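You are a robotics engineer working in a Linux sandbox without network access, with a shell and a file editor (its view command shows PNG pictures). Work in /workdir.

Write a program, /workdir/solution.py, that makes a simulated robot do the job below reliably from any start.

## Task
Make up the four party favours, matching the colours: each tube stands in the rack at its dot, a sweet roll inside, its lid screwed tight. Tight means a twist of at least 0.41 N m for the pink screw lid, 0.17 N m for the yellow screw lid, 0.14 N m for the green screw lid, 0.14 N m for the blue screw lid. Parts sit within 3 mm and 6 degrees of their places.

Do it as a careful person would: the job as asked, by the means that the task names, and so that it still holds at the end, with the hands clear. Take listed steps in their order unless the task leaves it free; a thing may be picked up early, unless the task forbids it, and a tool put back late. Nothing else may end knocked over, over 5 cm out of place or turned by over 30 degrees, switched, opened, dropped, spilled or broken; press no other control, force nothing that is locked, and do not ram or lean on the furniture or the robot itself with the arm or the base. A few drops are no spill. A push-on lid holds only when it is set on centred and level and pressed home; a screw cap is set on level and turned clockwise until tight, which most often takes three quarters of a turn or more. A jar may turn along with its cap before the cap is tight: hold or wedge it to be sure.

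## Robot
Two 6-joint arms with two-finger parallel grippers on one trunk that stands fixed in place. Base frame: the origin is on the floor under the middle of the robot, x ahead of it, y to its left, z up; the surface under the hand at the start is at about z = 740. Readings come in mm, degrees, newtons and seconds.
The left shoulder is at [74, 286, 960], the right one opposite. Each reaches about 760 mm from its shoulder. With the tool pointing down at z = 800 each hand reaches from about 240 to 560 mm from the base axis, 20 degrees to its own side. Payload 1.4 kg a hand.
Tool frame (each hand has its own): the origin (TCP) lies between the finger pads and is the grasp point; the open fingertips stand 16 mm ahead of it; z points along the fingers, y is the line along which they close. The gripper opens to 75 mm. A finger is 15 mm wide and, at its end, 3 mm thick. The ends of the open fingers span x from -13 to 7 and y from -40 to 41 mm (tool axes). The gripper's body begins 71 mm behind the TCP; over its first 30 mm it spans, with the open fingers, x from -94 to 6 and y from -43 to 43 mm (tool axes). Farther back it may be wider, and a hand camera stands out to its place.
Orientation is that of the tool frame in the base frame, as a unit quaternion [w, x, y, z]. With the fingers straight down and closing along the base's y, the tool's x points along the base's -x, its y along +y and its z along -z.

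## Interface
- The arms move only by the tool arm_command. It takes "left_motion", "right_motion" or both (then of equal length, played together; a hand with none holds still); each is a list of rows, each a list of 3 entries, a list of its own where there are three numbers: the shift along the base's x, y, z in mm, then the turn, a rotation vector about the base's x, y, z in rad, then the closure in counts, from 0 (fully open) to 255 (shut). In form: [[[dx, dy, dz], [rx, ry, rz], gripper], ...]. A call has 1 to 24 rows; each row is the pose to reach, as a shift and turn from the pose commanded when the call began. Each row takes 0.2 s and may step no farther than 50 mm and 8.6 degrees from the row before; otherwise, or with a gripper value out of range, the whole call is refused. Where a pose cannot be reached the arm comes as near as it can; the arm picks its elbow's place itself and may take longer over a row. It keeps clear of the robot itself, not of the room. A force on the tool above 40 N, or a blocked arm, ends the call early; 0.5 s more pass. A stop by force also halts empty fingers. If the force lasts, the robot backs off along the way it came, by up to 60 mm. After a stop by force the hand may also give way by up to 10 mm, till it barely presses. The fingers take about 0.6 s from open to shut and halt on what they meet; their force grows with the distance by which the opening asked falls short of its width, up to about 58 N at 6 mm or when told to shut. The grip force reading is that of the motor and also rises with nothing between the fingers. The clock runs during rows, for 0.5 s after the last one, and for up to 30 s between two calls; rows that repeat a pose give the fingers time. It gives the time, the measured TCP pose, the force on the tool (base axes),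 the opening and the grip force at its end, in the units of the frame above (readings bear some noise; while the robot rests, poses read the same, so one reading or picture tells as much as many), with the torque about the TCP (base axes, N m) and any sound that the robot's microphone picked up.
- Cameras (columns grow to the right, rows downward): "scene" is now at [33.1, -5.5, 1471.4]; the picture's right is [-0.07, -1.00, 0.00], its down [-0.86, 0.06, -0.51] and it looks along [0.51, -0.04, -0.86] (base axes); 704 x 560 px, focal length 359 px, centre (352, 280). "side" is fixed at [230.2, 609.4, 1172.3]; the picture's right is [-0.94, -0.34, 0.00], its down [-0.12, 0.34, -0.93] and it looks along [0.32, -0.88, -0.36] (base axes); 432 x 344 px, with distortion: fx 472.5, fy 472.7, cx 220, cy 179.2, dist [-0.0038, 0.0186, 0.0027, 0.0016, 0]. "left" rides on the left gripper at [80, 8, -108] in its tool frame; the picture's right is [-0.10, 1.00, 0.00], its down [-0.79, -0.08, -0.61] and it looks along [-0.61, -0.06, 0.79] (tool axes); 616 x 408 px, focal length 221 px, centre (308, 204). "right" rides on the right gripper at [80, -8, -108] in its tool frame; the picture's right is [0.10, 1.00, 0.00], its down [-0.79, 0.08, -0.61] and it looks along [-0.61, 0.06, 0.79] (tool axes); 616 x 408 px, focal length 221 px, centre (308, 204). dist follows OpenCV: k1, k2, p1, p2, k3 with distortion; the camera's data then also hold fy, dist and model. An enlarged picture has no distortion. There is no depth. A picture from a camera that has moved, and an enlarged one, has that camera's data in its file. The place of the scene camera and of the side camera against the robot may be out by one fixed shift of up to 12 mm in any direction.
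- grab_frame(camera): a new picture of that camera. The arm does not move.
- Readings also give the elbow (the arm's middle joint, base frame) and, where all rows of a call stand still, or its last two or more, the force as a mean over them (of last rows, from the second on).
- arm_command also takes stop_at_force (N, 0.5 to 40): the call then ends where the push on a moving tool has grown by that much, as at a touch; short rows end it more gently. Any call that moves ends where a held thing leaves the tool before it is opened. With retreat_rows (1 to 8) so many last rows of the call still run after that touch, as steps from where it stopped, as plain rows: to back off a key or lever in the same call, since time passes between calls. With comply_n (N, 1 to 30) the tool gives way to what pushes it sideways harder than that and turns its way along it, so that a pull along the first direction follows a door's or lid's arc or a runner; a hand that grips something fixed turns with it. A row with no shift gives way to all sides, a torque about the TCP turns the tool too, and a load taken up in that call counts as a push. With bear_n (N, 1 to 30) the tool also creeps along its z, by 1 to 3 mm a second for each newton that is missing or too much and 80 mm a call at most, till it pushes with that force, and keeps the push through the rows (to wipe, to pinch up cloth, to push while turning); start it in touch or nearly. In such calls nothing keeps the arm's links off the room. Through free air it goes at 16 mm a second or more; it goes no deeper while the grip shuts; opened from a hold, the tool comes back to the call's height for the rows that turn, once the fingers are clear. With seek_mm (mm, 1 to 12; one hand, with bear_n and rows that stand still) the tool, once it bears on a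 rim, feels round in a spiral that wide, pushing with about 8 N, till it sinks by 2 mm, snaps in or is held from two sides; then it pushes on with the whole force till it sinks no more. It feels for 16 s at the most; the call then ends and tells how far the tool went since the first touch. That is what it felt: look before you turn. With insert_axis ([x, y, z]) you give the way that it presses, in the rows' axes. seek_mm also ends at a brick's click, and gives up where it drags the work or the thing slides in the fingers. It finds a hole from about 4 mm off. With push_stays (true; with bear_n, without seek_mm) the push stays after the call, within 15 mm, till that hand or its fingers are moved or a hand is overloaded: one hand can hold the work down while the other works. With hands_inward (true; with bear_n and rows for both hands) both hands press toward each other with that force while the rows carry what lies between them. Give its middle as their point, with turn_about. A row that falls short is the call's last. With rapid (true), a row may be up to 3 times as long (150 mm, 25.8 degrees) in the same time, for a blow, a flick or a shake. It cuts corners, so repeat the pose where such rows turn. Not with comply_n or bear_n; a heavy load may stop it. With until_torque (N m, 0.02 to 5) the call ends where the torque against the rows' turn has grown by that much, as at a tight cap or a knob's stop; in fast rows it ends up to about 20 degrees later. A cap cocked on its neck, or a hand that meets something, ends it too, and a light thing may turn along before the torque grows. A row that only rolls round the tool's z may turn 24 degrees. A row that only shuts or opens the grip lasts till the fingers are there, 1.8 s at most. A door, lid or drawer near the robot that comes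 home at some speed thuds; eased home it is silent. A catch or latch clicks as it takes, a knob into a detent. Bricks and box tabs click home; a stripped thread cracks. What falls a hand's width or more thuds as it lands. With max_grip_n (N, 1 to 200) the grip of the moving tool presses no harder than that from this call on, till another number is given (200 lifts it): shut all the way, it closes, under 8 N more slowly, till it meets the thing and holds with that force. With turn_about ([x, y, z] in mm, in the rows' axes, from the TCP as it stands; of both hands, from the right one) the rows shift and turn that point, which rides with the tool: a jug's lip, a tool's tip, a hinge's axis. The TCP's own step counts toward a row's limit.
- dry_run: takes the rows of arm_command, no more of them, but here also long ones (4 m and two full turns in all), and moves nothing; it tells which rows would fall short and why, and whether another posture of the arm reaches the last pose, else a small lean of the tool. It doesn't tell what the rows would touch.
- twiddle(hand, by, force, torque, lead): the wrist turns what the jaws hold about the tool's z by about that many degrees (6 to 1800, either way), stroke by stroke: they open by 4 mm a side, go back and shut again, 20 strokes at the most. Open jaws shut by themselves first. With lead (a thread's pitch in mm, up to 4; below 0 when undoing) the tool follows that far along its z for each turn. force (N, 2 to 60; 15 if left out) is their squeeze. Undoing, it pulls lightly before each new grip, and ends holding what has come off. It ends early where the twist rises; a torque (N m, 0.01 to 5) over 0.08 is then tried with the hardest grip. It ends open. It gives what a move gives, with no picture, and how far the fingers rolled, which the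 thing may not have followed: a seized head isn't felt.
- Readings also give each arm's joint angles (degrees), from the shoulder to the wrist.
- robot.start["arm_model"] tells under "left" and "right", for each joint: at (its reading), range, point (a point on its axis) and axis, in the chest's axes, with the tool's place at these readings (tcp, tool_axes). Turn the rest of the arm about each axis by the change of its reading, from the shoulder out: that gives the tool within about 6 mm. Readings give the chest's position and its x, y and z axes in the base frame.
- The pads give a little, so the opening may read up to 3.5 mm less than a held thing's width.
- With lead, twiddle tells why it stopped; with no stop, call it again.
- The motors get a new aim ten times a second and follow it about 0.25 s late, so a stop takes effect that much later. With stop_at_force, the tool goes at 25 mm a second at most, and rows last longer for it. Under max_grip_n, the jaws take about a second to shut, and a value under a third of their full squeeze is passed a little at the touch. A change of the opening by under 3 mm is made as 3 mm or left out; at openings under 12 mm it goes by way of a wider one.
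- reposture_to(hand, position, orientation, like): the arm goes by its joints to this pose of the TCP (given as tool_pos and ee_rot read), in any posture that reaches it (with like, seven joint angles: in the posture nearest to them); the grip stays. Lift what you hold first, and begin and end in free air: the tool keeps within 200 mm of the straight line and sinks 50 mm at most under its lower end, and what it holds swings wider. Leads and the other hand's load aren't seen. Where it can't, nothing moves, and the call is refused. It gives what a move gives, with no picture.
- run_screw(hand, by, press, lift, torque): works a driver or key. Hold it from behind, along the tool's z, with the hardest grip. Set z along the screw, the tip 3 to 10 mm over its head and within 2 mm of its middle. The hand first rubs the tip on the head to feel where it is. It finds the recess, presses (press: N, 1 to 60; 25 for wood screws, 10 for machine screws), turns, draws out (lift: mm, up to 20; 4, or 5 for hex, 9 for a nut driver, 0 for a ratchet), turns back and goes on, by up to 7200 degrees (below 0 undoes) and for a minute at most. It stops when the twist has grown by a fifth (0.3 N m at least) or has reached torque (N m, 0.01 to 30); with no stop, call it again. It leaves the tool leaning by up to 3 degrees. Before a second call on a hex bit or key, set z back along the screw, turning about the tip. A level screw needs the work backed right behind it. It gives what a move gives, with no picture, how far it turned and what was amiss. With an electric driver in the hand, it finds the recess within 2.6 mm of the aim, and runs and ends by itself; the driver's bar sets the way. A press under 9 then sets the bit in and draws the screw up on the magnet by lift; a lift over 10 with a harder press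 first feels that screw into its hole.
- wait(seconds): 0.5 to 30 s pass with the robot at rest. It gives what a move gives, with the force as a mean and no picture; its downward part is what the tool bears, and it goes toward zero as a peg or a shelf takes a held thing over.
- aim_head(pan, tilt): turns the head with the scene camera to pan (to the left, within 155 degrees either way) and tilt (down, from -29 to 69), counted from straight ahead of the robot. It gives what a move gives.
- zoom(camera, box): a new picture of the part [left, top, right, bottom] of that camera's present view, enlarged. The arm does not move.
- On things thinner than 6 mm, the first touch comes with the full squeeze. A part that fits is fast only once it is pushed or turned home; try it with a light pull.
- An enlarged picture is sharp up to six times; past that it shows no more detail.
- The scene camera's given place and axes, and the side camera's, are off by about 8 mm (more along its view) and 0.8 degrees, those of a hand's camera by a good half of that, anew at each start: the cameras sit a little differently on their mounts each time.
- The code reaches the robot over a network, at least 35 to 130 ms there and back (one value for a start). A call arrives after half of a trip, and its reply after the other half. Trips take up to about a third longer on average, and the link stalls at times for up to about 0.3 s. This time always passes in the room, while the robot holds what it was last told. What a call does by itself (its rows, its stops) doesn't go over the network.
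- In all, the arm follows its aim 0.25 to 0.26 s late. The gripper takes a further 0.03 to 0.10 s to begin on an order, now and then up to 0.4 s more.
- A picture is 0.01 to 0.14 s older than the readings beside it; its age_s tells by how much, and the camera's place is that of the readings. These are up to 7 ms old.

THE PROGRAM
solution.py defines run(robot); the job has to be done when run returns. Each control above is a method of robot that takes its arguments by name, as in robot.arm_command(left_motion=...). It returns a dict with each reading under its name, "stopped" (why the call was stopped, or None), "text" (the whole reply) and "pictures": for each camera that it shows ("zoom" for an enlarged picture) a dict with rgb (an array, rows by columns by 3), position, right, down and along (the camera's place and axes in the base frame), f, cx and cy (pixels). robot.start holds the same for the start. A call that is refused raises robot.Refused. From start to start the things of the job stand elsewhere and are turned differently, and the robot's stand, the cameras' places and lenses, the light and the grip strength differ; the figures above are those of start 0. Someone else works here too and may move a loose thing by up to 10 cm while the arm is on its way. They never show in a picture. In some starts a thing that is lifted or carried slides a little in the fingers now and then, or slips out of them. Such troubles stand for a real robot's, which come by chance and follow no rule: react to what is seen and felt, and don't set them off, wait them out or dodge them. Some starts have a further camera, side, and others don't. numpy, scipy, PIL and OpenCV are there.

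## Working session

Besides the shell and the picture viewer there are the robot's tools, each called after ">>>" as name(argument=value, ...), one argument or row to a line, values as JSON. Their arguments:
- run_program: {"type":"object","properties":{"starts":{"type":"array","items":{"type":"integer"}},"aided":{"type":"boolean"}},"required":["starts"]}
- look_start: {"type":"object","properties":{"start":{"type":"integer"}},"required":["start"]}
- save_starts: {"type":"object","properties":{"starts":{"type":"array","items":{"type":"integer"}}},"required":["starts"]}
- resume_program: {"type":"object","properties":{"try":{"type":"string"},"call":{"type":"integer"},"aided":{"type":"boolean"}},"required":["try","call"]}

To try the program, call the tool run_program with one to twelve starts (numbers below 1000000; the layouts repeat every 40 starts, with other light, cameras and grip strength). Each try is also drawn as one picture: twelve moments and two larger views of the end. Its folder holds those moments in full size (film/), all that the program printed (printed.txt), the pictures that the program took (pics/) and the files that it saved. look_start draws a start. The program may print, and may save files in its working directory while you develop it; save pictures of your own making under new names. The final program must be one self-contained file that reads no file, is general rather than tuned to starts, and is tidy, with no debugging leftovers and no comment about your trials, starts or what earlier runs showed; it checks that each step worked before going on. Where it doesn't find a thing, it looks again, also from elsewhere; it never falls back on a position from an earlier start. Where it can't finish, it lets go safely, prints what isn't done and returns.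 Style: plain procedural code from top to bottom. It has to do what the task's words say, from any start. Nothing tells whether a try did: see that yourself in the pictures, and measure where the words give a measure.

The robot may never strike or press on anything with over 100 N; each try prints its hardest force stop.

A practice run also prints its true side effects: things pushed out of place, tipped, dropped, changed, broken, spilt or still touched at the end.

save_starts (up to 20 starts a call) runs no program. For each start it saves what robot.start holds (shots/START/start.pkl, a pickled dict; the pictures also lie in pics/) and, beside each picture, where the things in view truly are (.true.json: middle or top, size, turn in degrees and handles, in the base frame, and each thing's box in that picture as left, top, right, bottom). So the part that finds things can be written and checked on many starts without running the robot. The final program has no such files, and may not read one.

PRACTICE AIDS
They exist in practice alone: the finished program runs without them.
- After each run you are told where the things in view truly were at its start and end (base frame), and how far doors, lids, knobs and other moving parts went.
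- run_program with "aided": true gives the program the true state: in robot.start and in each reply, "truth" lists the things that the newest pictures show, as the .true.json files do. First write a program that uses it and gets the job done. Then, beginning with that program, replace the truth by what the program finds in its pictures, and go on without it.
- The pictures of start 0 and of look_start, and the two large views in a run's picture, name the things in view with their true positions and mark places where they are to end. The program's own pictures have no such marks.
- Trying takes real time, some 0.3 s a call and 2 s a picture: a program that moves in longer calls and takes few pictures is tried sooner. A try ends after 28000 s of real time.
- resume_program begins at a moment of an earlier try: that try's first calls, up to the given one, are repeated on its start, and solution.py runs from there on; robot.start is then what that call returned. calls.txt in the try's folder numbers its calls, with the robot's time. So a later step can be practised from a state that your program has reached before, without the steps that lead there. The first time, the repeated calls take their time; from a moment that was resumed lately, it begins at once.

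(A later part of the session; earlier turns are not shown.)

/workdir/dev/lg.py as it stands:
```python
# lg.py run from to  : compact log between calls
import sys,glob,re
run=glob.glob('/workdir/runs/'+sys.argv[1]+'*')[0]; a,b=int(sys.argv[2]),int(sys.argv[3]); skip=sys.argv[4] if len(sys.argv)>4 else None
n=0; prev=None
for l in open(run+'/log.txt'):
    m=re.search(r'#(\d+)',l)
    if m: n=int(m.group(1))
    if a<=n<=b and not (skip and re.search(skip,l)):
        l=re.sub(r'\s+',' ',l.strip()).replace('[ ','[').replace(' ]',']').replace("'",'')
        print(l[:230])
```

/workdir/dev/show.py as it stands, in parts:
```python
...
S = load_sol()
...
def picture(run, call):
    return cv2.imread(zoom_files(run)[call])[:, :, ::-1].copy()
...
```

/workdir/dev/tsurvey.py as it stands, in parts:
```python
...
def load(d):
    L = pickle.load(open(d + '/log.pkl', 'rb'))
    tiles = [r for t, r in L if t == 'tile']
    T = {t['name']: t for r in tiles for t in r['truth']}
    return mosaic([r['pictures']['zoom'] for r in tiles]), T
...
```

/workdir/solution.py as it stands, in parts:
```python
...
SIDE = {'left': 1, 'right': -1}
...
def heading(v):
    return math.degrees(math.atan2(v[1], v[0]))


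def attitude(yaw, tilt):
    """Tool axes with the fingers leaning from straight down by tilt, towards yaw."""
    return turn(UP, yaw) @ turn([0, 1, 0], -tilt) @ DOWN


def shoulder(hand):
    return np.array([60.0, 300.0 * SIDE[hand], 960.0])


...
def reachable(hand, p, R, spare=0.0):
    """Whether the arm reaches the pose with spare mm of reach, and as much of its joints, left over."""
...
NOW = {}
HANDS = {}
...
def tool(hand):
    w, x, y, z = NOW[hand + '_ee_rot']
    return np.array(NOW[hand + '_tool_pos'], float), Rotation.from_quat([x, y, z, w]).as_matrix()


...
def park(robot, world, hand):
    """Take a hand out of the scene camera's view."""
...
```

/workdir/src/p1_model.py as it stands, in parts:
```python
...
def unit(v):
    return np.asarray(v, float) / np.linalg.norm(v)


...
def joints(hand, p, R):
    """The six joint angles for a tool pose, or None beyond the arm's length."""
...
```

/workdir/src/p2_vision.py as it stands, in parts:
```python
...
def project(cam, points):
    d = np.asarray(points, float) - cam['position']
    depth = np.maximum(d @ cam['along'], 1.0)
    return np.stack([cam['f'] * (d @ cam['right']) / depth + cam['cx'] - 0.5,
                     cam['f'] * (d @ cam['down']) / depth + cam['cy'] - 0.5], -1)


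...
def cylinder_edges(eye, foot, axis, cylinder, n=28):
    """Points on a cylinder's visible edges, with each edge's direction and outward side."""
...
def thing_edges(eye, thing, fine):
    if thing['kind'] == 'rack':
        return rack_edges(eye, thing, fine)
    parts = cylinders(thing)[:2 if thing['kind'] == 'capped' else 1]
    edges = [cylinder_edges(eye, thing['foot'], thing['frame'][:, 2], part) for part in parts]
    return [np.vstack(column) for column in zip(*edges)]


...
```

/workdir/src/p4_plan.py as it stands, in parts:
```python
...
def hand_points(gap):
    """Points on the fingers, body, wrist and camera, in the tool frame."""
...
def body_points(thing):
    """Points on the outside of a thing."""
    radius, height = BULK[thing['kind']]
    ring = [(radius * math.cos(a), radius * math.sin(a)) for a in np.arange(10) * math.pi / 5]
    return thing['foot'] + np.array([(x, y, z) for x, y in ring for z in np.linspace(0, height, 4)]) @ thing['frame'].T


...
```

View /workdir/dev/m.png

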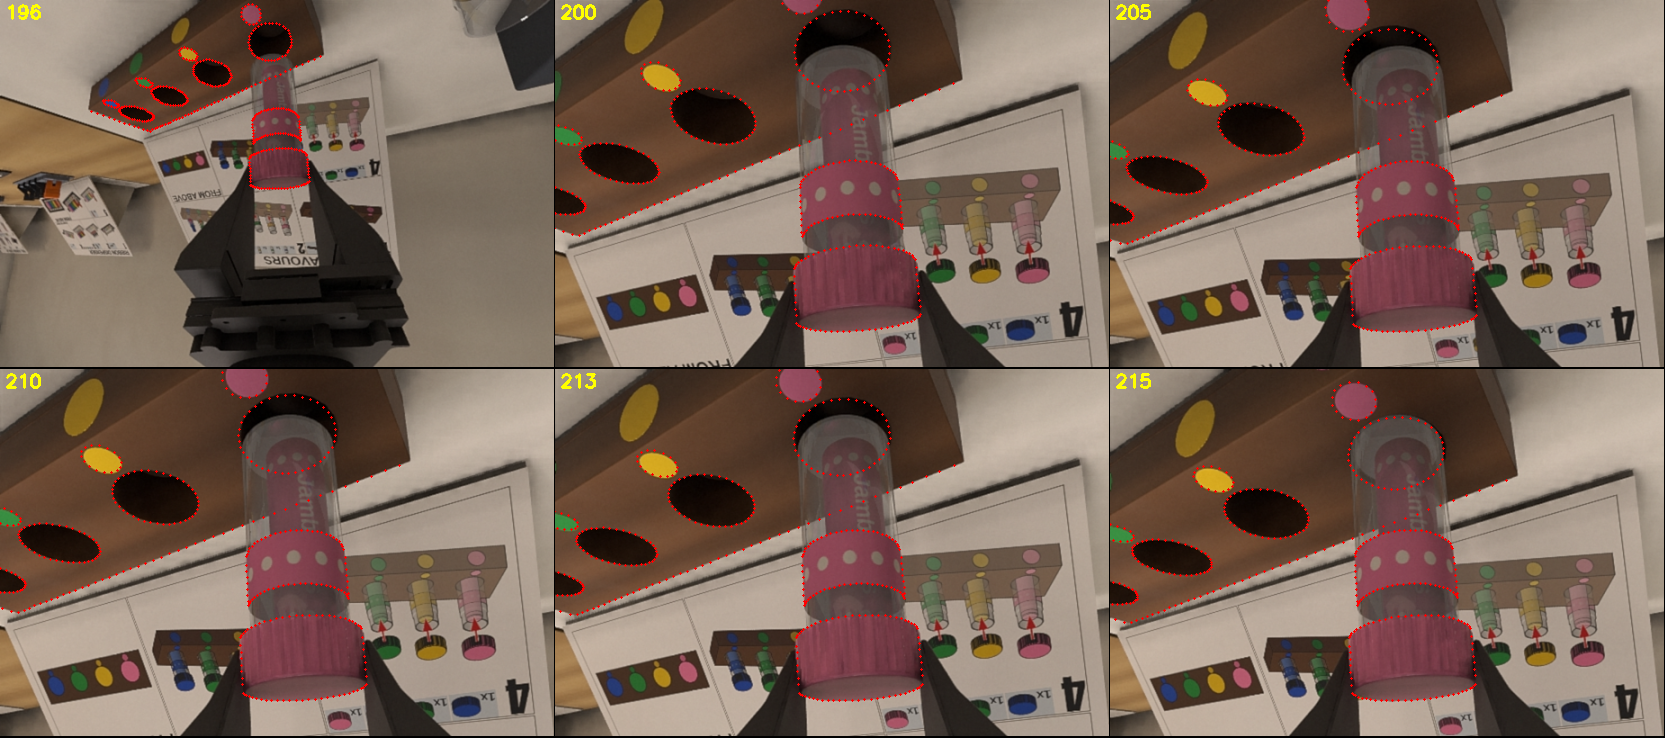

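```bash
cd /workdir && python3 dev/lg.py 015_start2 195 240 | grep -E "fit.*rack|both|^#" | sed -E 's/ j6.*F / F/; s/ Tz.*//; s/ lean.*//' | cut -c1-120
```

```text
#195 280.7 l n5 [616.8 114.8 893.2] err [-1. 0.1 -0.3] 0.3 F[-2. 1.5 -1.3]
fit #196 brown rack m0.60 q0.85 [624.1 12.5 736.6] moved [1.6 4.7 -1.6]
both: [-2.5 -4.6 28.7]
#197 282.5 l n5 [622.5 112.6 874.2] err [-1. 0.6 -0.3] 0.2 F[-3.4 1.3 -0.6]
#198 283.5 l n2 [624.6 111.3 874.9] err [1.1 -0.7 0.4] 0.3 F[-3.8 1.7 0.]
#199 284.4 l n2 [623.9 111.9 874.5] err [0.4 -0.1 0.] 0.3 F[-3. 0.1 -0.5]
fit #200 brown rack m0.78 q0.72 [624.9 12.2 737.2] moved [0.3 -0.2 0.6]
both: [0.6 -0.8 9.8]
#201 285.8 l n3 [621.7 112.4 866.2] err [-0.7 0.2 -1.5] 0.3 F[3.2 -1. -0.6]
#202 286.8 l n2 [623.3 111.7 869.] err [0.9 -0.5 1.3] 0.1 F[-1.8 0.7 -0.8]
#203 287.8 l n2 [621.5 113. 866.8] err [-0.9 0.8 -0.9] 0.4 F[0. -0.8 0.5]
#204 288.8 l n2 [622.5 111.6 868.1] err [0.1 -0.6 0.4] 0.2 F[2. -0.4 -0.9]
fit #205 brown rack m0.78 q0.63 [624.2 8.9 736.5] moved [-0.6 -3.2 -0.7]
both: [-2.7 0.1 4.2]
#206 290.0 l n2 [622.9 109.8 868.5] err [-0. 0.6 1.6] 0.5 F[-0.8 0.4 -0.5]
#207 291.0 l n2 [624.1 108.2 867.] err [1.2 -1. 0.1] 0.2 F[-4.4 1.8 -0.4]
#208 292.0 l n2 [624.2 108.9 866.5] err [1.3 -0.3 -0.4] 0.2 F[-2.4 1.8 0.7]
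#209 293.1 l n2 [623.1 108.8 867.3] err [0.2 -0.4 0.4] 0.4 F[4.5 -0.7 -0.5]
fit #210 brown rack m0.77 q0.65 [624. 9.4 737.1] moved [-0.3 0.3 0.5]
both: [0.6 0.8 2.5]
#211 294.4 l n2 [620.3 110. 864.7] err [-1.3 0.8 -3.1] 0.7 F[3.8 -1. -0.3]
#212 295.4 l n2 [621.7 109.1 867.4] err [0.1 -0.1 -0.4] 0.2 F[5.3 -2. 0.8]
fit #213 brown rack m0.78 q0.69 [623.9 9.3 737.7] moved [-0.1 -0.1 0.6]
both: [-0.1 0.5 1.9]
#214 297.4 l n6 [619.1 109.9 861.9] err [-2.5 0.7 2.9] 0.0 F[0.6 0.6 -0.7]
fit #215 brown rack m0.77 q0.69 [623.7 8.9 736.7] moved [-0.2 -0.4 -0.9]
both: [-1.3 -2.3 -2.6]
#216 298.6 l n2 [620.7 109.5 869.3] err [1.6 -0.4 -1.2] 0.1 F[0.2 0.7 -1.5]
fit #217 brown rack m0.76 q0.51 [627.2 5.2 734.7] moved [2.9 -3.4 -2.]
both: [-4.3 -4. 7.6]
#218 300.0 l n3 [624.2 107.2 866.3] err [0.6 1.3 1.7] 0.3 F[-3.6 1.2 0.9]
#219 301.0 l n2 [625.4 105.5 866.2] err [1.8 -0.4 1.6] 0.6 F[1.4 -0.8 0.7]
#220 302.0 l n2 [625.4 106.4 865.7] err [1.8 0.5 1.1] 0.7 F[2.8 -0.7 2.9]
#221 303.0 l n2 [624.8 105. 865.8] err [1.2 -0.9 1.2] 0.4 F[-2.6 1.8 1.4]
fit #222 brown rack m0.77 q0.71 [622.9 9.9 736.6] moved [-3.6 4.4 1.9]
both: [5.5 6.6 1.5]
#223 304.2 l n2 [617.7 108.6 864.9] err [-3.2 -0.8 -2.7] 0.7 F[-2.2 0.6 -0.6]
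#224 305.2 l n2 [618.2 110. 865.7] err [-2.7 0.6 -1.9] 0.9 F[-3.3 1.1 -1.4]
#225 306.2 l n2 [620.4 109.5 866.6] err [-0.5 0.1 -1.] 0.3 F[-3.4 0.8 -1.]
#226 307.2 l n2 [621.6 109.9 867.3] err [0.7 0.5 -0.3] 0.5 F[-1.6 0.1 0.7]
fit #227 brown rack m0.77 q0.56 [626.7 9.7 735.3] moved [3.5 0. -1.3]
both: [-0.3 -3. 4.8]
#228 308.4 l n2 [623.5 109.6 866.1] err [-0.5 -0.3 0.6] 0.2 F[-3.4 0.4 0.7]
fit #229 brown rack m0.79 q0.58 [627.1 10.4 734.8] moved [0.4 0.6 -0.5]
both: [1.1 -0.1 3.7]
#230 309.6 l n2 [623.9 109.3 866.] err [0.1 -1. 0.6] 0.3 F[-3.7 0.4 -0.5]
#231 310.6 l n2 [624. 109.9 865.8] err [0.2 -0.4 0.4] 0.3 F[-1.1 0.3 1.6]
fit #232 brown rack m0.78 q0.63 [625.9 12. 735.5] moved [-1. 1.6 0.7]
both: [2. 1. 2.8]
#233 311.8 l n2 [623.8 110.2 866.2] err [0.4 -1.6 0.2] 0.5 F[1.7 -1.7 2.7]
#234 312.8 l n2 [623.9 111.3 866.1] err [0.5 -0.5 0.1] 0.4 F[-2.7 -0.9 -0.1]
fit #235 brown rack m0.78 q0.68 [625.6 13.3 736.1] moved [-0.2 1.1 0.6]
both: [1.9 1.7 2.]
#236 314.0 l n2 [621.6 114.3 864.6] err [-1.2 1.9 -2.5] 0.6 F[-3.6 0.4 -1.1]
#237 315.0 l n2 [622.3 114. 866.5] err [-0.5 1.6 -0.6] 0.7 F[1.8 -0.4 -0.6]
#238 316.0 l n2 [624.1 112.5 867.8] err [1.3 0.1 0.7] 0.2 F[0.1 -0.1 -1.1]
#239 317.0 l n2 [622.7 112.4 867.2] err [-0.1 -0. 0.1] 0.1 F[2.6 -0.2 -0.5]
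fit #240 brown rack m0.79 q0.55 [625.1 9.2 736.8] moved [-0.4 -3.7 0.7]
both: [-3.6 -1. 3.2]
```

```bash
cd /workdir && for r in 0 2 6; do awk '/^STEP/{s=$2" "$6" "$NF} /both/{if(k){print s, "before", b, "after", $0; k=0}; b=$0} /> sink/{k=1}' runs/015_start$r/log.txt | sed -E 's/ +/ /g; s/both://g' ; echo; done | head -50
```

```text
blue lid 40 before  [-0. -0.6 3.3] after  [-0.5 -1. -1.7]
blue lid 40 before  [ 0.6 -0.2 2.5] after  [-0.5 -0.8 -4.7]
blue lid 40 before  [-0.5 -0.8 -4.7] after  [ 0.5 0.3 -10.3]
pink lid 20 before  [-0.1 0.4 2.8] after  [-0.3 0. -5.6]
pink lid 20 before  [-0.3 0. -5.6] after  [-0.6 -1.3 -6.3]
pink capped 30 before  [0.4 0. 3.1] after  [ 0.4 0.6 -4.2]
pink capped 30 before  [ 0.4 0.6 -4.2] after  [ 0.4 0.3 -25.1]

pink lid 40 before  [-0.2 0.7 3.3] after  [ 0.2 0.6 -5.3]
pink lid 40 before  [ 0.2 0.6 -5.3] after  [ 0.5 0.8 -9.3]
pink capped 40 before  [-0.1 0.5 1.9] after  [-1.3 -2.3 -2.6]
pink capped 40 before  [-1.9 -0.1 4.3] after  [-1.3 -2. -1.5]
pink capped 40 before  [ 0.1 -0.6 2.2] after  [ 0.6 -0.3 1.2]
pink capped 40 before  [ 0.3 -0.1 2.8] after  [-1.8 -3. -0.8]
pink capped 40 before  [-0.6 -1.2 3.6] after  [-0.6 -2.2 -1.2]
pink capped 40 before  [0.7 1.7 2.2] after  [-0.5 -2.1 -0.8]
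pink capped 40 before  [-1.7 -2.7 3.5] after  [-1.9 -3.3 -2.8]
pink capped 40 before  [-0.1 -0.2 4.7] after  [6.2 9.3 1.4]
pink capped 40 before  [1. 0.1 3.8] after  [-0.9 -1.8 -1.6]
pink capped 40 before  [1. 1. 2.3] after  [-2.8 -3.2 2.8]
pink capped 40 before  [-0.9 -0.9 3.4] after  [-2.8 -3.9 -5.3]
pink capped 40 before  [-2.8 -3.9 -5.3] after  [ -2.7 -2.7 -24.2]
```

```bash
cd /workdir && cat > dev/crop.py <<'E'
import sys; sys.path.insert(0,'/workdir/dev')
from show import *
# crop.py run:call ... : enlarged crops round the last non-rack fit, with the model drawn
ims=[]
for a in sys.argv[1:]:
    r,c=a.split(':'); c=int(c); run=glob.glob('/workdir/runs/'+r+'*')[0]
    log=[l for l in pickle.load(open(run+'/fits.pkl','rb'))[0] if l[0]==c and l[3]['kind']!='rack']
    _,cam,exp,seen,q,_=log[-1]
    im=picture(run,c)[:,:,::-1].copy()
    u=S.project(cam,S.body_points(seen)); lo=np.maximum(u.min(0)-14,0).astype(int); hi=(u.max(0)+14).astype(int)
    im=im[lo[1]:hi[1],lo[0]:hi[0]]; k=900/im.shape[0]
    im=cv2.resize(im,None,fx=k,fy=k,interpolation=cv2.INTER_CUBIC)
    P=np.vstack([S.thing_edges(cam['position'],seen,True)[0],S.cylinder_edges(cam['position'],seen['foot'],seen['frame'][:,2],(17,0,45,False),12)[0]])
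    for p in S.project(cam,P): cv2.circle(im,tuple(int(v) for v in (p+.5-lo)*k),1,(0,0,255),-1)
    ims.append(im[:900] if im.shape[0]>=900 else np.pad(im,((0,900-im.shape[0]),(0,0),(0,0))))
cv2.imwrite('/workdir/dev/m.png',np.hstack(ims))
E
python3 dev/crop.py 015_start0:675 015_start2:149 015_start2:213 015_start0:520
```

```text
(no output)
```

View /workdir/dev/m.png

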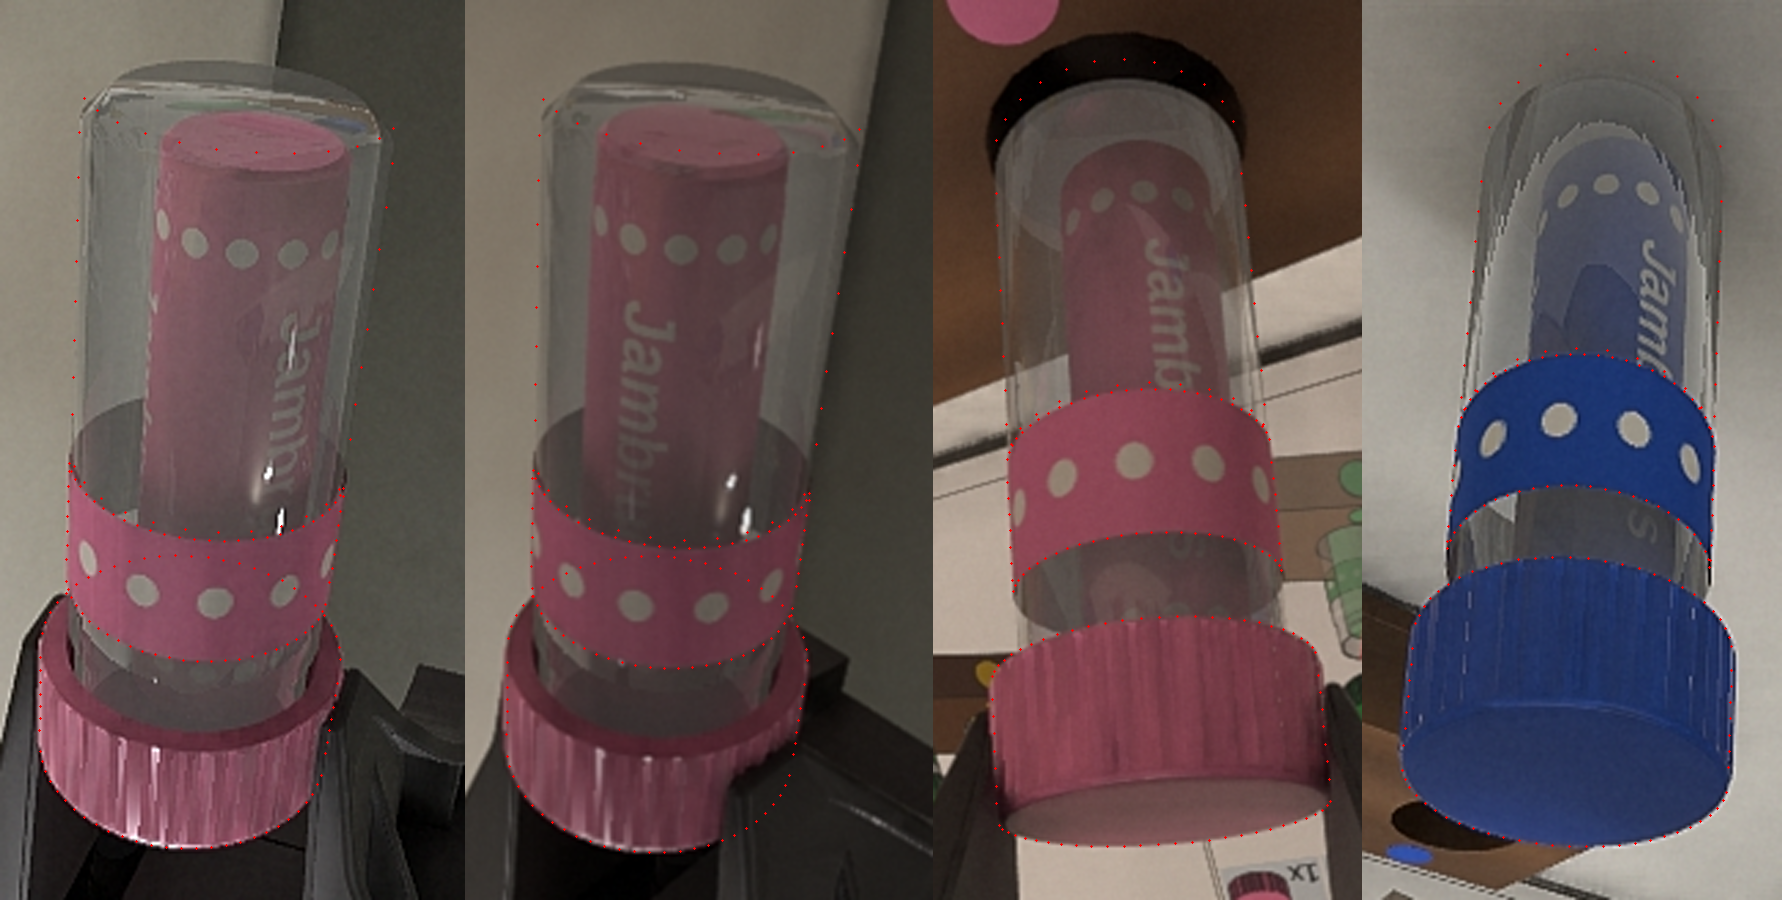

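```bash
cd /workdir && cat > dev/probe.py <<'E'

def run(robot):
    import pickle
    NOW.update(robot.start)
    rng = np.random.default_rng(1); out = []
    for hand in SIDE:
        HANDS[hand] = {'closure': 0, 'load': None, 'mount': np.zeros(6), 'shift': np.zeros(3)}
    for hand in sorted(SIDE, key=lambda hand: abs(tool(hand)[0][1])): park(robot, None, hand)
    while len(out) < 900:
        hand = rng.choice(list(SIDE))
        p = np.array([rng.uniform(190, 420), rng.uniform(-400, 300), rng.choice([rng.uniform(755, 850), rng.uniform(755, 1020)])])
        yaw = heading(p - shoulder(hand)) + rng.uniform(-115, 115); tilt = rng.choice([0, 20, 40, 50, 65, 86, -30, -50])
        R = attitude(yaw, tilt)
        if not reachable(hand, p, R, 5): continue
        p0, R0 = tool(hand)
        r = robot.dry_run(**{hand + '_motion': [[(p - p0).tolist(), Rotation.from_matrix(R @ R0.T).as_rotvec().tolist(), 100]]})
        out.append((hand, p, R, yaw, tilt, r['text']))
    pickle.dump(out, open('probe.pkl', 'wb'))
E
cat src/p[1-9]_*.py dev/probe.py > solution.py
```

```text
(no output)
```

>>> run_program(
  starts=[3],
  aided=true,
)

```text
start 3: the program ran to its end; ended at 99 s after 902 calls; force stops 0; side effects: none; picture: runs/016_start3/film.png
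truly, at the start (base frame, mm): brown favour rack middle [596.0, -64.0, 757.0], turned -99.0 degrees; pink banded tube middle [326.0, 77.0, 785.0], turned 119.0 degrees; pink sweet roll middle [540.0, -235.0, 778.0], turned 94.0 degrees; yellow banded tube middle [440.0, 141.0, 785.0], turned -55.0 degrees; yellow sweet roll middle [397.0, -173.0, 778.0], turned 159.0 degrees; green banded tube middle [307.0, 178.0, 785.0], turned 50.0 degrees; green sweet roll middle [504.0, -194.0, 778.0], turned -20.0 degrees; blue banded tube middle [405.0, 82.0, 785.0], turned -82.0 degrees; blue sweet roll middle [372.0, -220.0, 778.0], turned -177.0 degrees; pink screw lid middle [487.0, -126.0, 749.0], turned -1.0 degrees; yellow screw lid middle [483.0, 36.0, 749.0], turned -36.0 degrees; green screw lid middle [342.0, -102.0, 749.0], turned 173.0 degrees; blue screw lid middle [472.0, -39.0, 749.0], turned 174.0 degrees; pink soap box middle [358.0, 260.0, 756.0], turned -90.0 degrees; yellow ribbon spool middle [450.0, -642.0, 771.0], turned 176.0 degrees; blue yo-yo box middle [343.0, 355.0, 758.0], turned -90.0 degrees
truly, at the end (base frame, mm): brown favour rack middle [596.0, -64.0, 757.0], turned -99.0 degrees; pink banded tube middle [326.0, 77.0, 785.0], turned 119.0 degrees; pink sweet roll middle [540.0, -235.0, 778.0], turned 94.0 degrees; yellow banded tube middle [440.0, 141.0, 785.0], turned -55.0 degrees; yellow sweet roll middle [397.0, -173.0, 778.0], turned 159.0 degrees; green banded tube middle [307.0, 178.0, 785.0], turned 50.0 degrees; green sweet roll middle [504.0, -194.0, 778.0], turned -20.0 degrees; blue banded tube middle [405.0, 82.0, 785.0], turned -82.0 degrees; blue sweet roll middle [372.0, -220.0, 778.0], turned -177.0 degrees; pink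 screw lid middle [487.0, -126.0, 749.0], turned -1.0 degrees; yellow screw lid middle [483.0, 36.0, 749.0], turned -36.0 degrees; green screw lid middle [342.0, -102.0, 749.0], turned 173.0 degrees; blue screw lid middle [472.0, -39.0, 749.0], turned 174.0 degrees; blue yo-yo box middle [343.0, 355.0, 758.0], turned -90.0 degrees; brown shipping box right bottom flap middle [351.0, 505.0, 744.0], turned to -0.0 degrees (shut 90.0, open 0.0); brown shipping box back bottom flap middle [347.0, 535.0, 751.0], turned to 0.0 degrees (shut 90.0, open 0.0)
truly, parts that move: brown shipping box right bottom flap turns from 90 (shut) to 0 (open) degrees: -0 at the start, -0 to -0 on the way, -0 at the end; brown shipping box back bottom flap turns from 90 (shut) to 0 (open) degrees: 0 at the start, 0 to 0 on the way, 0 at the end
```

```bash
cd /workdir && cat > dev/pr.py <<'E'
import sys; sys.path.insert(0,'/workdir/dev')
from show import *
import collections
np.set_printoptions(precision=0,suppress=True,linewidth=200)
D=pickle.load(open('runs/016_start3/probe.pkl','rb'))
print(collections.Counter(re.sub(r'[-\d.]+','#',d[5])[:150] for d in D).most_common(8))
bad=np.array(["body" in d[5] for d in D]); other=np.array([('short' in d[5]) for d in D])&~bad
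print(bad.sum(), other.sum())
cam=np.array([d[1]+d[2]@[86,0,-115] for d in D]); wr=np.array([d[1]-d[2]@[44,0,166] for d in D]); bd=np.array([d[1]+d[2]@[-94,0,-80] for d in D])
for name,P in (('cam',cam),('wrist',wr),('body',bd)):
    print(name)
    for z0 in range(740,1140,40):
        s=(P[:,2]>=z0)&(P[:,2]<z0+40)
        print(z0,'ok min x',np.sort(P[s&~bad&~other,0])[:5],'bad max x',np.sort(P[s&bad,0])[-6:])
E
python3 dev/pr.py
```

```text
[('every row is in reach', 737), ("right hand would fall short: row # (row #: the arm would meet the robot's body; short by # mm and # degrees; no clear posture reaches the last pose fr", 79), ("left hand would fall short: row # (row #: the arm would meet the robot's body; short by # mm and # degrees; no clear posture reaches the last pose fro", 58), ("right hand would fall short: row # (row #: the arm would meet the robot's body; short by # mm and # degrees; another posture of the arm reaches the la", 11), ("left hand would fall short: row # (row #: the arm would meet the robot's body; short by # mm and # degrees; another posture of the arm reaches the las", 10), ('right hand would fall short: row # (row #: joint # at its end (# is at the shoulder); short by # mm and # degrees; another posture of the arm reaches ', 3), ('left hand would fall short: row # (row #: joint # at its end (# is at the shoulder); short by # mm and # degrees; another posture of the arm reaches t', 1), ('left hand would fall short: row # (row #: the arm would meet the other arm; short by # mm and # degrees; no clear posture reaches the last pose from h', 1)]
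158 5
cam
740 ok min x [210. 211. 212. 215. 217.] bad max x [191. 194. 210. 264. 276. 306.]
780 ok min x [210. 219. 220. 227. 228.] bad max x [208. 210. 212. 275. 284. 307.]
820 ok min x [191. 197. 204. 206. 207.] bad max x [180. 185. 198. 238. 241. 290.]
860 ok min x [ 95. 110. 111. 117. 125.] bad max x [198. 208. 213. 268. 302. 334.]
900 ok min x [ 69.  80.  82. 102. 116.] bad max x [239. 254. 267. 287. 290. 303.]
940 ok min x [ 62.  99. 100. 112. 115.] bad max x [219. 238. 255. 257. 270. 294.]
980 ok min x [ 62.  82.  83. 103. 108.] bad max x [200.]
1020 ok min x [113. 118. 127. 154. 162.] bad max x [229.]
1060 ok min x [175. 175. 200. 203. 210.] bad max x []
1100 ok min x [155. 219. 245. 257. 261.] bad max x []
wrist
740 ok min x [] bad max x []
780 ok min x [] bad max x []
820 ok min x [201. 225. 253. 255. 256.] bad max x [114. 135. 180. 219. 231. 239.]
860 ok min x [169. 222. 227. 240. 243.] bad max x [218. 219. 223. 251. 299. 323.]
900 ok min x [190. 215. 218. 219. 220.] bad max x [251. 252. 258. 259. 264. 270.]
940 ok min x [191. 205. 234. 235. 236.] bad max x [231. 237. 243. 249. 252. 295.]
980 ok min x [169. 172. 177. 179. 182.] bad max x [209. 219. 230. 238. 245. 251.]
1020 ok min x [104. 113. 115. 120. 148.] bad max x [116.]
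1060 ok min x [105. 107. 127. 152. 155.] bad max x []
1100 ok min x [121. 128. 145. 149. 188.] bad max x []
body
740 ok min x [228. 242. 259. 271. 273.] bad max x [ 91.  98. 108. 138. 190.]
780 ok min x [203. 226. 261. 262. 272.] bad max x [167. 168. 194. 222. 251. 294.]
820 ok min x [229. 232. 233. 261. 262.] bad max x [202. 204. 229. 266. 295. 300.]
860 ok min x [214. 216. 220. 239. 244.] bad max x [316. 318. 319. 319. 342. 344.]
900 ok min x [115. 145. 166. 192. 200.] bad max x [295. 299. 310. 310. 311. 321.]
940 ok min x [143. 182. 190. 215. 228.] bad max x [291. 296. 296. 315. 318. 338.]
980 ok min x [141. 142. 167. 174. 208.] bad max x [194. 212. 219. 241.]
1020 ok min x [189. 195. 203. 205. 210.] bad max x [199.]
1060 ok min x [153. 163. 199. 199. 209.] bad max x []
1100 ok min x [185. 194. 205. 219. 224.] bad max x []
```

```bash
cd /workdir && cat >> dev/pr.py <<'E'
print('-----')
H=S.hand_points(45)
def boxd(P,xf=195,zt=820): return np.hypot(np.maximum(P[:,0]-xf,0),np.maximum(P[:,2]-zt,0)).min()
rows=[]
for d,b,o,w in zip(D,bad,other,wr):
    if o: continue
    hand,p,R=d[:3]; q=S.joints(hand,p,R); sh=S.shoulder(hand)
    pitch=np.radians(q[1]+q[2]+q[3]-90); az=S.unit((w-sh)*[1,1,0])
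    j4=w-74*(np.cos(pitch)*az-np.sin(pitch)*S.UP)
    rows.append((b,boxd(p+H@R.T),boxd(np.array([w,j4])),np.hypot(*(w-sh)[:2]),((j4-sh)@az),w[2],j4[2],d[4],*q))
A=np.array(rows)
for nm,k in (('hand-box',1),('wrist-box',2)):
    print(nm,'ok',np.sort(A[A[:,0]==0,k])[:12])
s=(A[:,0]==1)&(A[:,1]>18)
print(s.sum()); B=A[s]; print(B[np.argsort(-B[:,4])][::3,1:])
ok=A[A[:,0]==0]; print(ok[np.argsort(ok[:,4])][:14,1:])
E
python3 dev/pr.py | sed -n '/-----/,$p'
```

```text
-----
hand-box ok [0. 0. 0. 0. 0. 0. 0. 0. 0. 0. 0. 0.]
wrist-box ok [22. 41. 46. 48. 51. 63. 68. 70. 71. 72. 73. 73.]
12
[[  30.  170.  510.  480.  989. 1057.   40.   73.   54.   63.   39.  123.   51.]
 [  22.  172.  274.  262.  992. 1065.   50.   69.    9.  132.   29.  139.   78.]
 [  21.  162.  203.  190.  980. 1053.   40.   39.   -3.  150.   24.  129.   74.]
 [  21.  171.  155.   99.  991. 1038.   50.   18.  -27.  169.  -12.   85.   -4.]]
[[ 108.  264.  106.   43. 1084. 1123.   65.   14.  -60.  157.   25.   53.  -21.]
 [  95.  250.  124.   56. 1070. 1101.   65.   27.  -55.  161.    9.   91.    0.]
 [ 159.  315.   89.   71. 1135. 1207.   50.   47.  -47.  135.   77.  138.   71.]
 [ 170.  325.  122.   73. 1145. 1200.   50.   58.  -47.  137.   49.  121.   30.]
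 [ 125.  280.  145.   78. 1100. 1131.   65.   28.  -47.  153.   10.   95.    2.]
 [  50.  205.  104.   81. 1025. 1096.   65.  -32.  -45.  160.   46.   26.  -70.]
 [ 124.  280.  124.   87. 1100. 1164.   65.   42.  -44.  145.   50.  151.   57.]
 [ 123.  279.  154.   89. 1099. 1135.   65.   72.  -44.  151.   12.  121.   16.]
 [ 153.  302.  149.   94. 1122. 1172.   50.  -30.  -42.  142.   32.   73.  -14.]
 [ 130.  303.  133.   98. 1123. 1188.   40.   59.  -41.  138.   55.  120.   43.]
 [  46.  196.  151.   99. 1015. 1068.   50.   -5.  -34.  164.    6.   64.  -24.]
 [  87.  243.  168.  102. 1063. 1096.   65.   34.  -37.  158.   -5.  108.    9.]
 [  22.  173.  175.  109.  990. 1024.   65.   17.  -18.  169.  -34.   68.  -11.]
 [   3.   92.  183.  127.  906.  954.   65.  -22.   21.  170.  -60.   40.  -34.]]
```

```bash
cd /workdir && cat > dev/pr2.py <<'E'
import sys; sys.path.insert(0,'/workdir/dev')
from show import *
import itertools
np.set_printoptions(precision=0,suppress=True,linewidth=200)
D=[d for d in pickle.load(open('runs/016_start3/probe.pkl','rb')) if 'joint' not in d[5].split('short by')[0] and 'other arm' not in d[5]]
bad=np.array(["body" in d[5] for d in D])
pts={'cam':[86,0,-115],'wrist':[-44,0,-166],'mid':[-44,0,-80],'body':[-94,0,-80],'tip':[0,0,10]}
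P={k:np.array([d[1]+d[2]@v for d in D]) for k,v in pts.items()}
Q=np.array([S.joints(*d[:3]) for d in D])
im=np.full((500,1500,3),255,np.uint8)
camok=~((P['cam'][:,0]<212)&(P['cam'][:,2]<850))
for i,(k,ax) in enumerate((('cam',(0,2)),('wrist',(0,2)),('wrist',(0,1)))):
    for p,b,c,q in zip(P[k],bad,camok,Q):
        if i and not c: continue
        if i==2 and p[2]>1010: continue
        u=(int(i*500+p[0]),int(1200-p[2]) if ax[1]==2 else int(250-p[1]/2))
        cv2.circle(im,u,3,((0,0,255) if q[2]<160 else (255,0,255)) if b else (0,160,0),-1)
    for x in range(0,500,100): cv2.line(im,(i*500+x,0),(i*500+x,500),(200,200,200))
for z in range(0,500,100): cv2.line(im,(0,z),(1500,z),(200,200,200))
cv2.imwrite('dev/m.png',im)
E
python3 dev/pr2.py
```

```text
(no output)
```

View /workdir/dev/m.png

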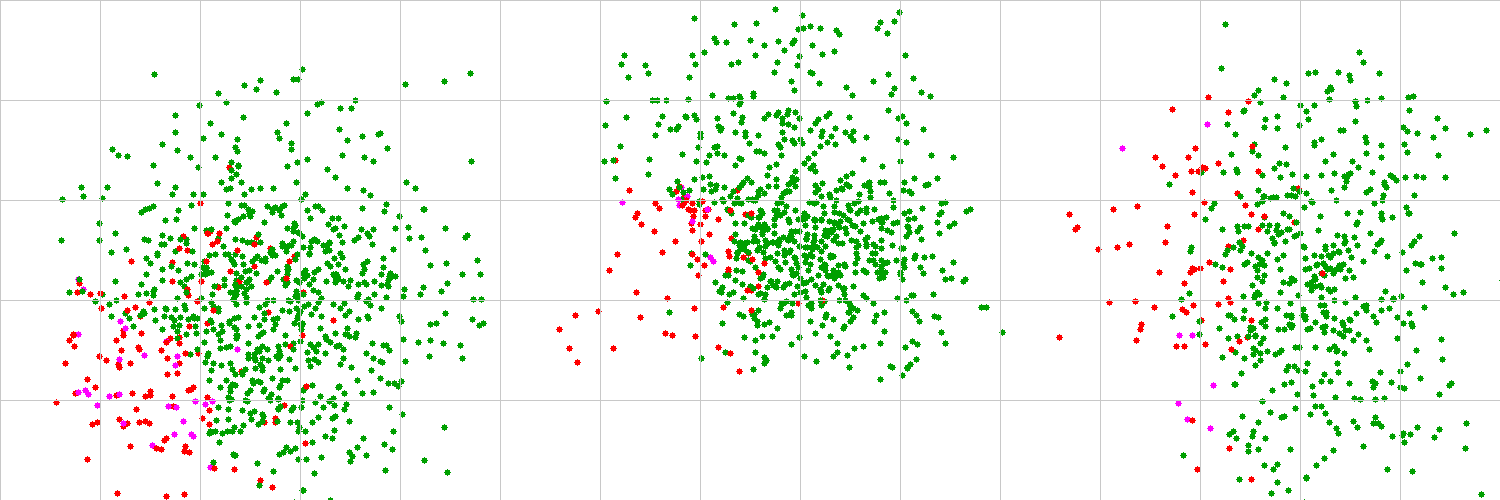

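```bash
cd /workdir && cat >> dev/pr2.py <<'E'
def j4(d,q):
    w=d[1]+d[2]@[-44,0,-166]; sh=S.shoulder(d[0]); pitch=np.radians(q[1]+q[2]+q[3]-90); az=S.unit((w-sh)*[1,1,0])
    return w-74*(np.cos(pitch)*az-np.sin(pitch)*S.UP)
P['j4']=np.array([j4(d,q) for d,q in zip(D,Q)])
P['neck']=np.array([d[1]+d[2]@[-44,0,-125] for d in D])
K=list(P); X=np.stack([P[k] for k in K],1)
def pred(v):
    dx=X[...,0]-v[0]; dz=X[...,2]-v[1]
    sd=np.hypot(np.maximum(dx,0),np.maximum(dz,0))+np.minimum(np.maximum(dx,dz),0)
    return (sd-v[2:]).min(1)
from scipy.optimize import differential_evolution
r=differential_evolution(lambda v:(1/(1+np.exp(np.clip(np.where(bad,-1,1)*pred(v)/3,-30,30)))).sum(),[(100,230),(800,980)]+[(-100,120)]*len(K),seed=1,maxiter=300,tol=1e-4)
print(r.x[:2],dict(zip(K,r.x[2:].round())),r.fun); m=pred(r.x)
print('bad unexplained',np.sort(m[bad])[-14:],'ok but predicted',np.sort(m[~bad])[:14])
for i in np.argsort(-m*bad)[:8]: print(D[i][0],D[i][1],D[i][4],Q[i],X[i,0],X[i,1],D[i][5][-110:])
E
python3 dev/pr2.py
```

```text
[145. 826.] {'cam': np.float64(50.0), 'wrist': np.float64(-63.0), 'mid': np.float64(99.0), 'body': np.float64(67.0), 'tip': np.float64(38.0), 'j4': np.float64(77.0), 'neck': np.float64(-23.0)} 39.264198341019906
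bad unexplained [12. 12. 13. 13. 13. 13. 14. 14. 15. 15. 18. 21. 22. 31.] ok but predicted [-12. -10.  -9.  -3.  -2.  -2.  -0.  -0.   1.   1.   2.   3.   3.   4.]
left [200. 106. 900.] 50 [ 69. -37. 159.  15. 117.  26.] [ 78. 182. 908.] [ 116.  159. 1040.] d meet the robot's body; short by 173.0 mm and 29.0 degrees; another posture of the arm reaches the last pose)
right [204. 178. 854.] 40 [ 67.  37.  88.  26.  60. -43.] [268.  53. 887.] [ 238.  113. 1010.] aches the last pose from here; it does with the tool turned by [11.0, 24.0, 14.0] degrees about the base axes)
right [ 203. -338.  832.] 20 [-17. -31. 161.  31.  83. -21.] [  83. -349.  911.] [ 188. -340. 1003.] eaches the last pose from here; it does with the tool turned by [-1.0, 15.0, 0.0] degrees about the base axes)
right [ 197. -344.  842.] 20 [-19. -35. 160.  35.  88.  -7.] [  79. -320.  920.] [ 182. -341. 1013.] eaches the last pose from here; it does with the tool turned by [24.0, 17.0, 7.0] degrees about the base axes)
left [221. 164. 813.] 20 [ 43.  -6. 151.  21. 105.  46.] [101. 154. 891.] [205. 163. 984.] ld meet the robot's body; short by 150.0 mm and 9.0 degrees; another posture of the arm reaches the last pose)
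right [342.  87. 805.] 65 [ 70.  56.  77.  47. 155.  90.] [210. 135. 776.] [218. 132. 915.] d meet the robot's body; short by 132.0 mm and 15.0 degrees; another posture of the arm reaches the last pose)
left [197. -67. 823.] 0 [ 63.  31. 101.  47.  90. 104.] [ 132. -123.  938.] [230. -39. 989.] eaches the last pose from here; it does with the tool turned by [11.0, 10.0, 0.0] degrees about the base axes)
right [ 199. -133.  828.] 20 [ 54.  -1. 142.  39. 110.  89.] [101. -65. 907.] [ 187. -124.  999.] aches the last pose from here; it does with the tool turned by [-2.0, 14.0, -4.0] degrees about the base axes)
```

```bash
cd /workdir && python3 - <<'E'
src=open('dev/pr2.py').read().split('def j4')[0]
exec(src)
from scipy.optimize import differential_evolution
keep=np.array([not ('another posture' in d[5] and float(re.search(r'short by ([\d.]+)',d[5]).group(1))>60) for d in D])
for K in (['cam','wrist','mid'],['cam','mid'],['cam','wrist','body'],['cam','wrist']):
    X=np.stack([P[k] for k in K],1)[keep]; b=bad[keep]
    def pred(v):
        dx=X[...,0]-v[0]; dz=X[...,2]-v[1]
        return (np.hypot(np.maximum(dx,0),np.maximum(dz,0))-v[2:]).min(1)
    r=differential_evolution(lambda v:(np.where(b,8,1)/(1+np.exp(np.clip(np.where(b,-1,1)*pred(v)/2,-30,30)))).sum(),[(100,230),(800,980)]+[(0,170)]*len(K),seed=1,maxiter=300,tol=1e-4)
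    m=pred(r.x); print(K,r.x,'missed',np.sort(m[b])[-5:],'false',(m[~b]<0).sum(),'of',(~b).sum())
E
```

```text
['cam', 'wrist', 'mid'] [142. 829.  53.  99. 128.] missed [-4. -3. -3. -1.  7.] false 51 of 737
['cam', 'mid'] [142. 829.  53. 128.] missed [-2.  7.  9. 36. 47.] false 50 of 737
['cam', 'wrist', 'body'] [100. 856.  92. 134. 157.] missed [-4. -3. -3. 37. 38.] false 85 of 737
['cam', 'wrist'] [140. 905.   0. 122.] missed [16. 21. 37. 37. 60.] false 75 of 737
```

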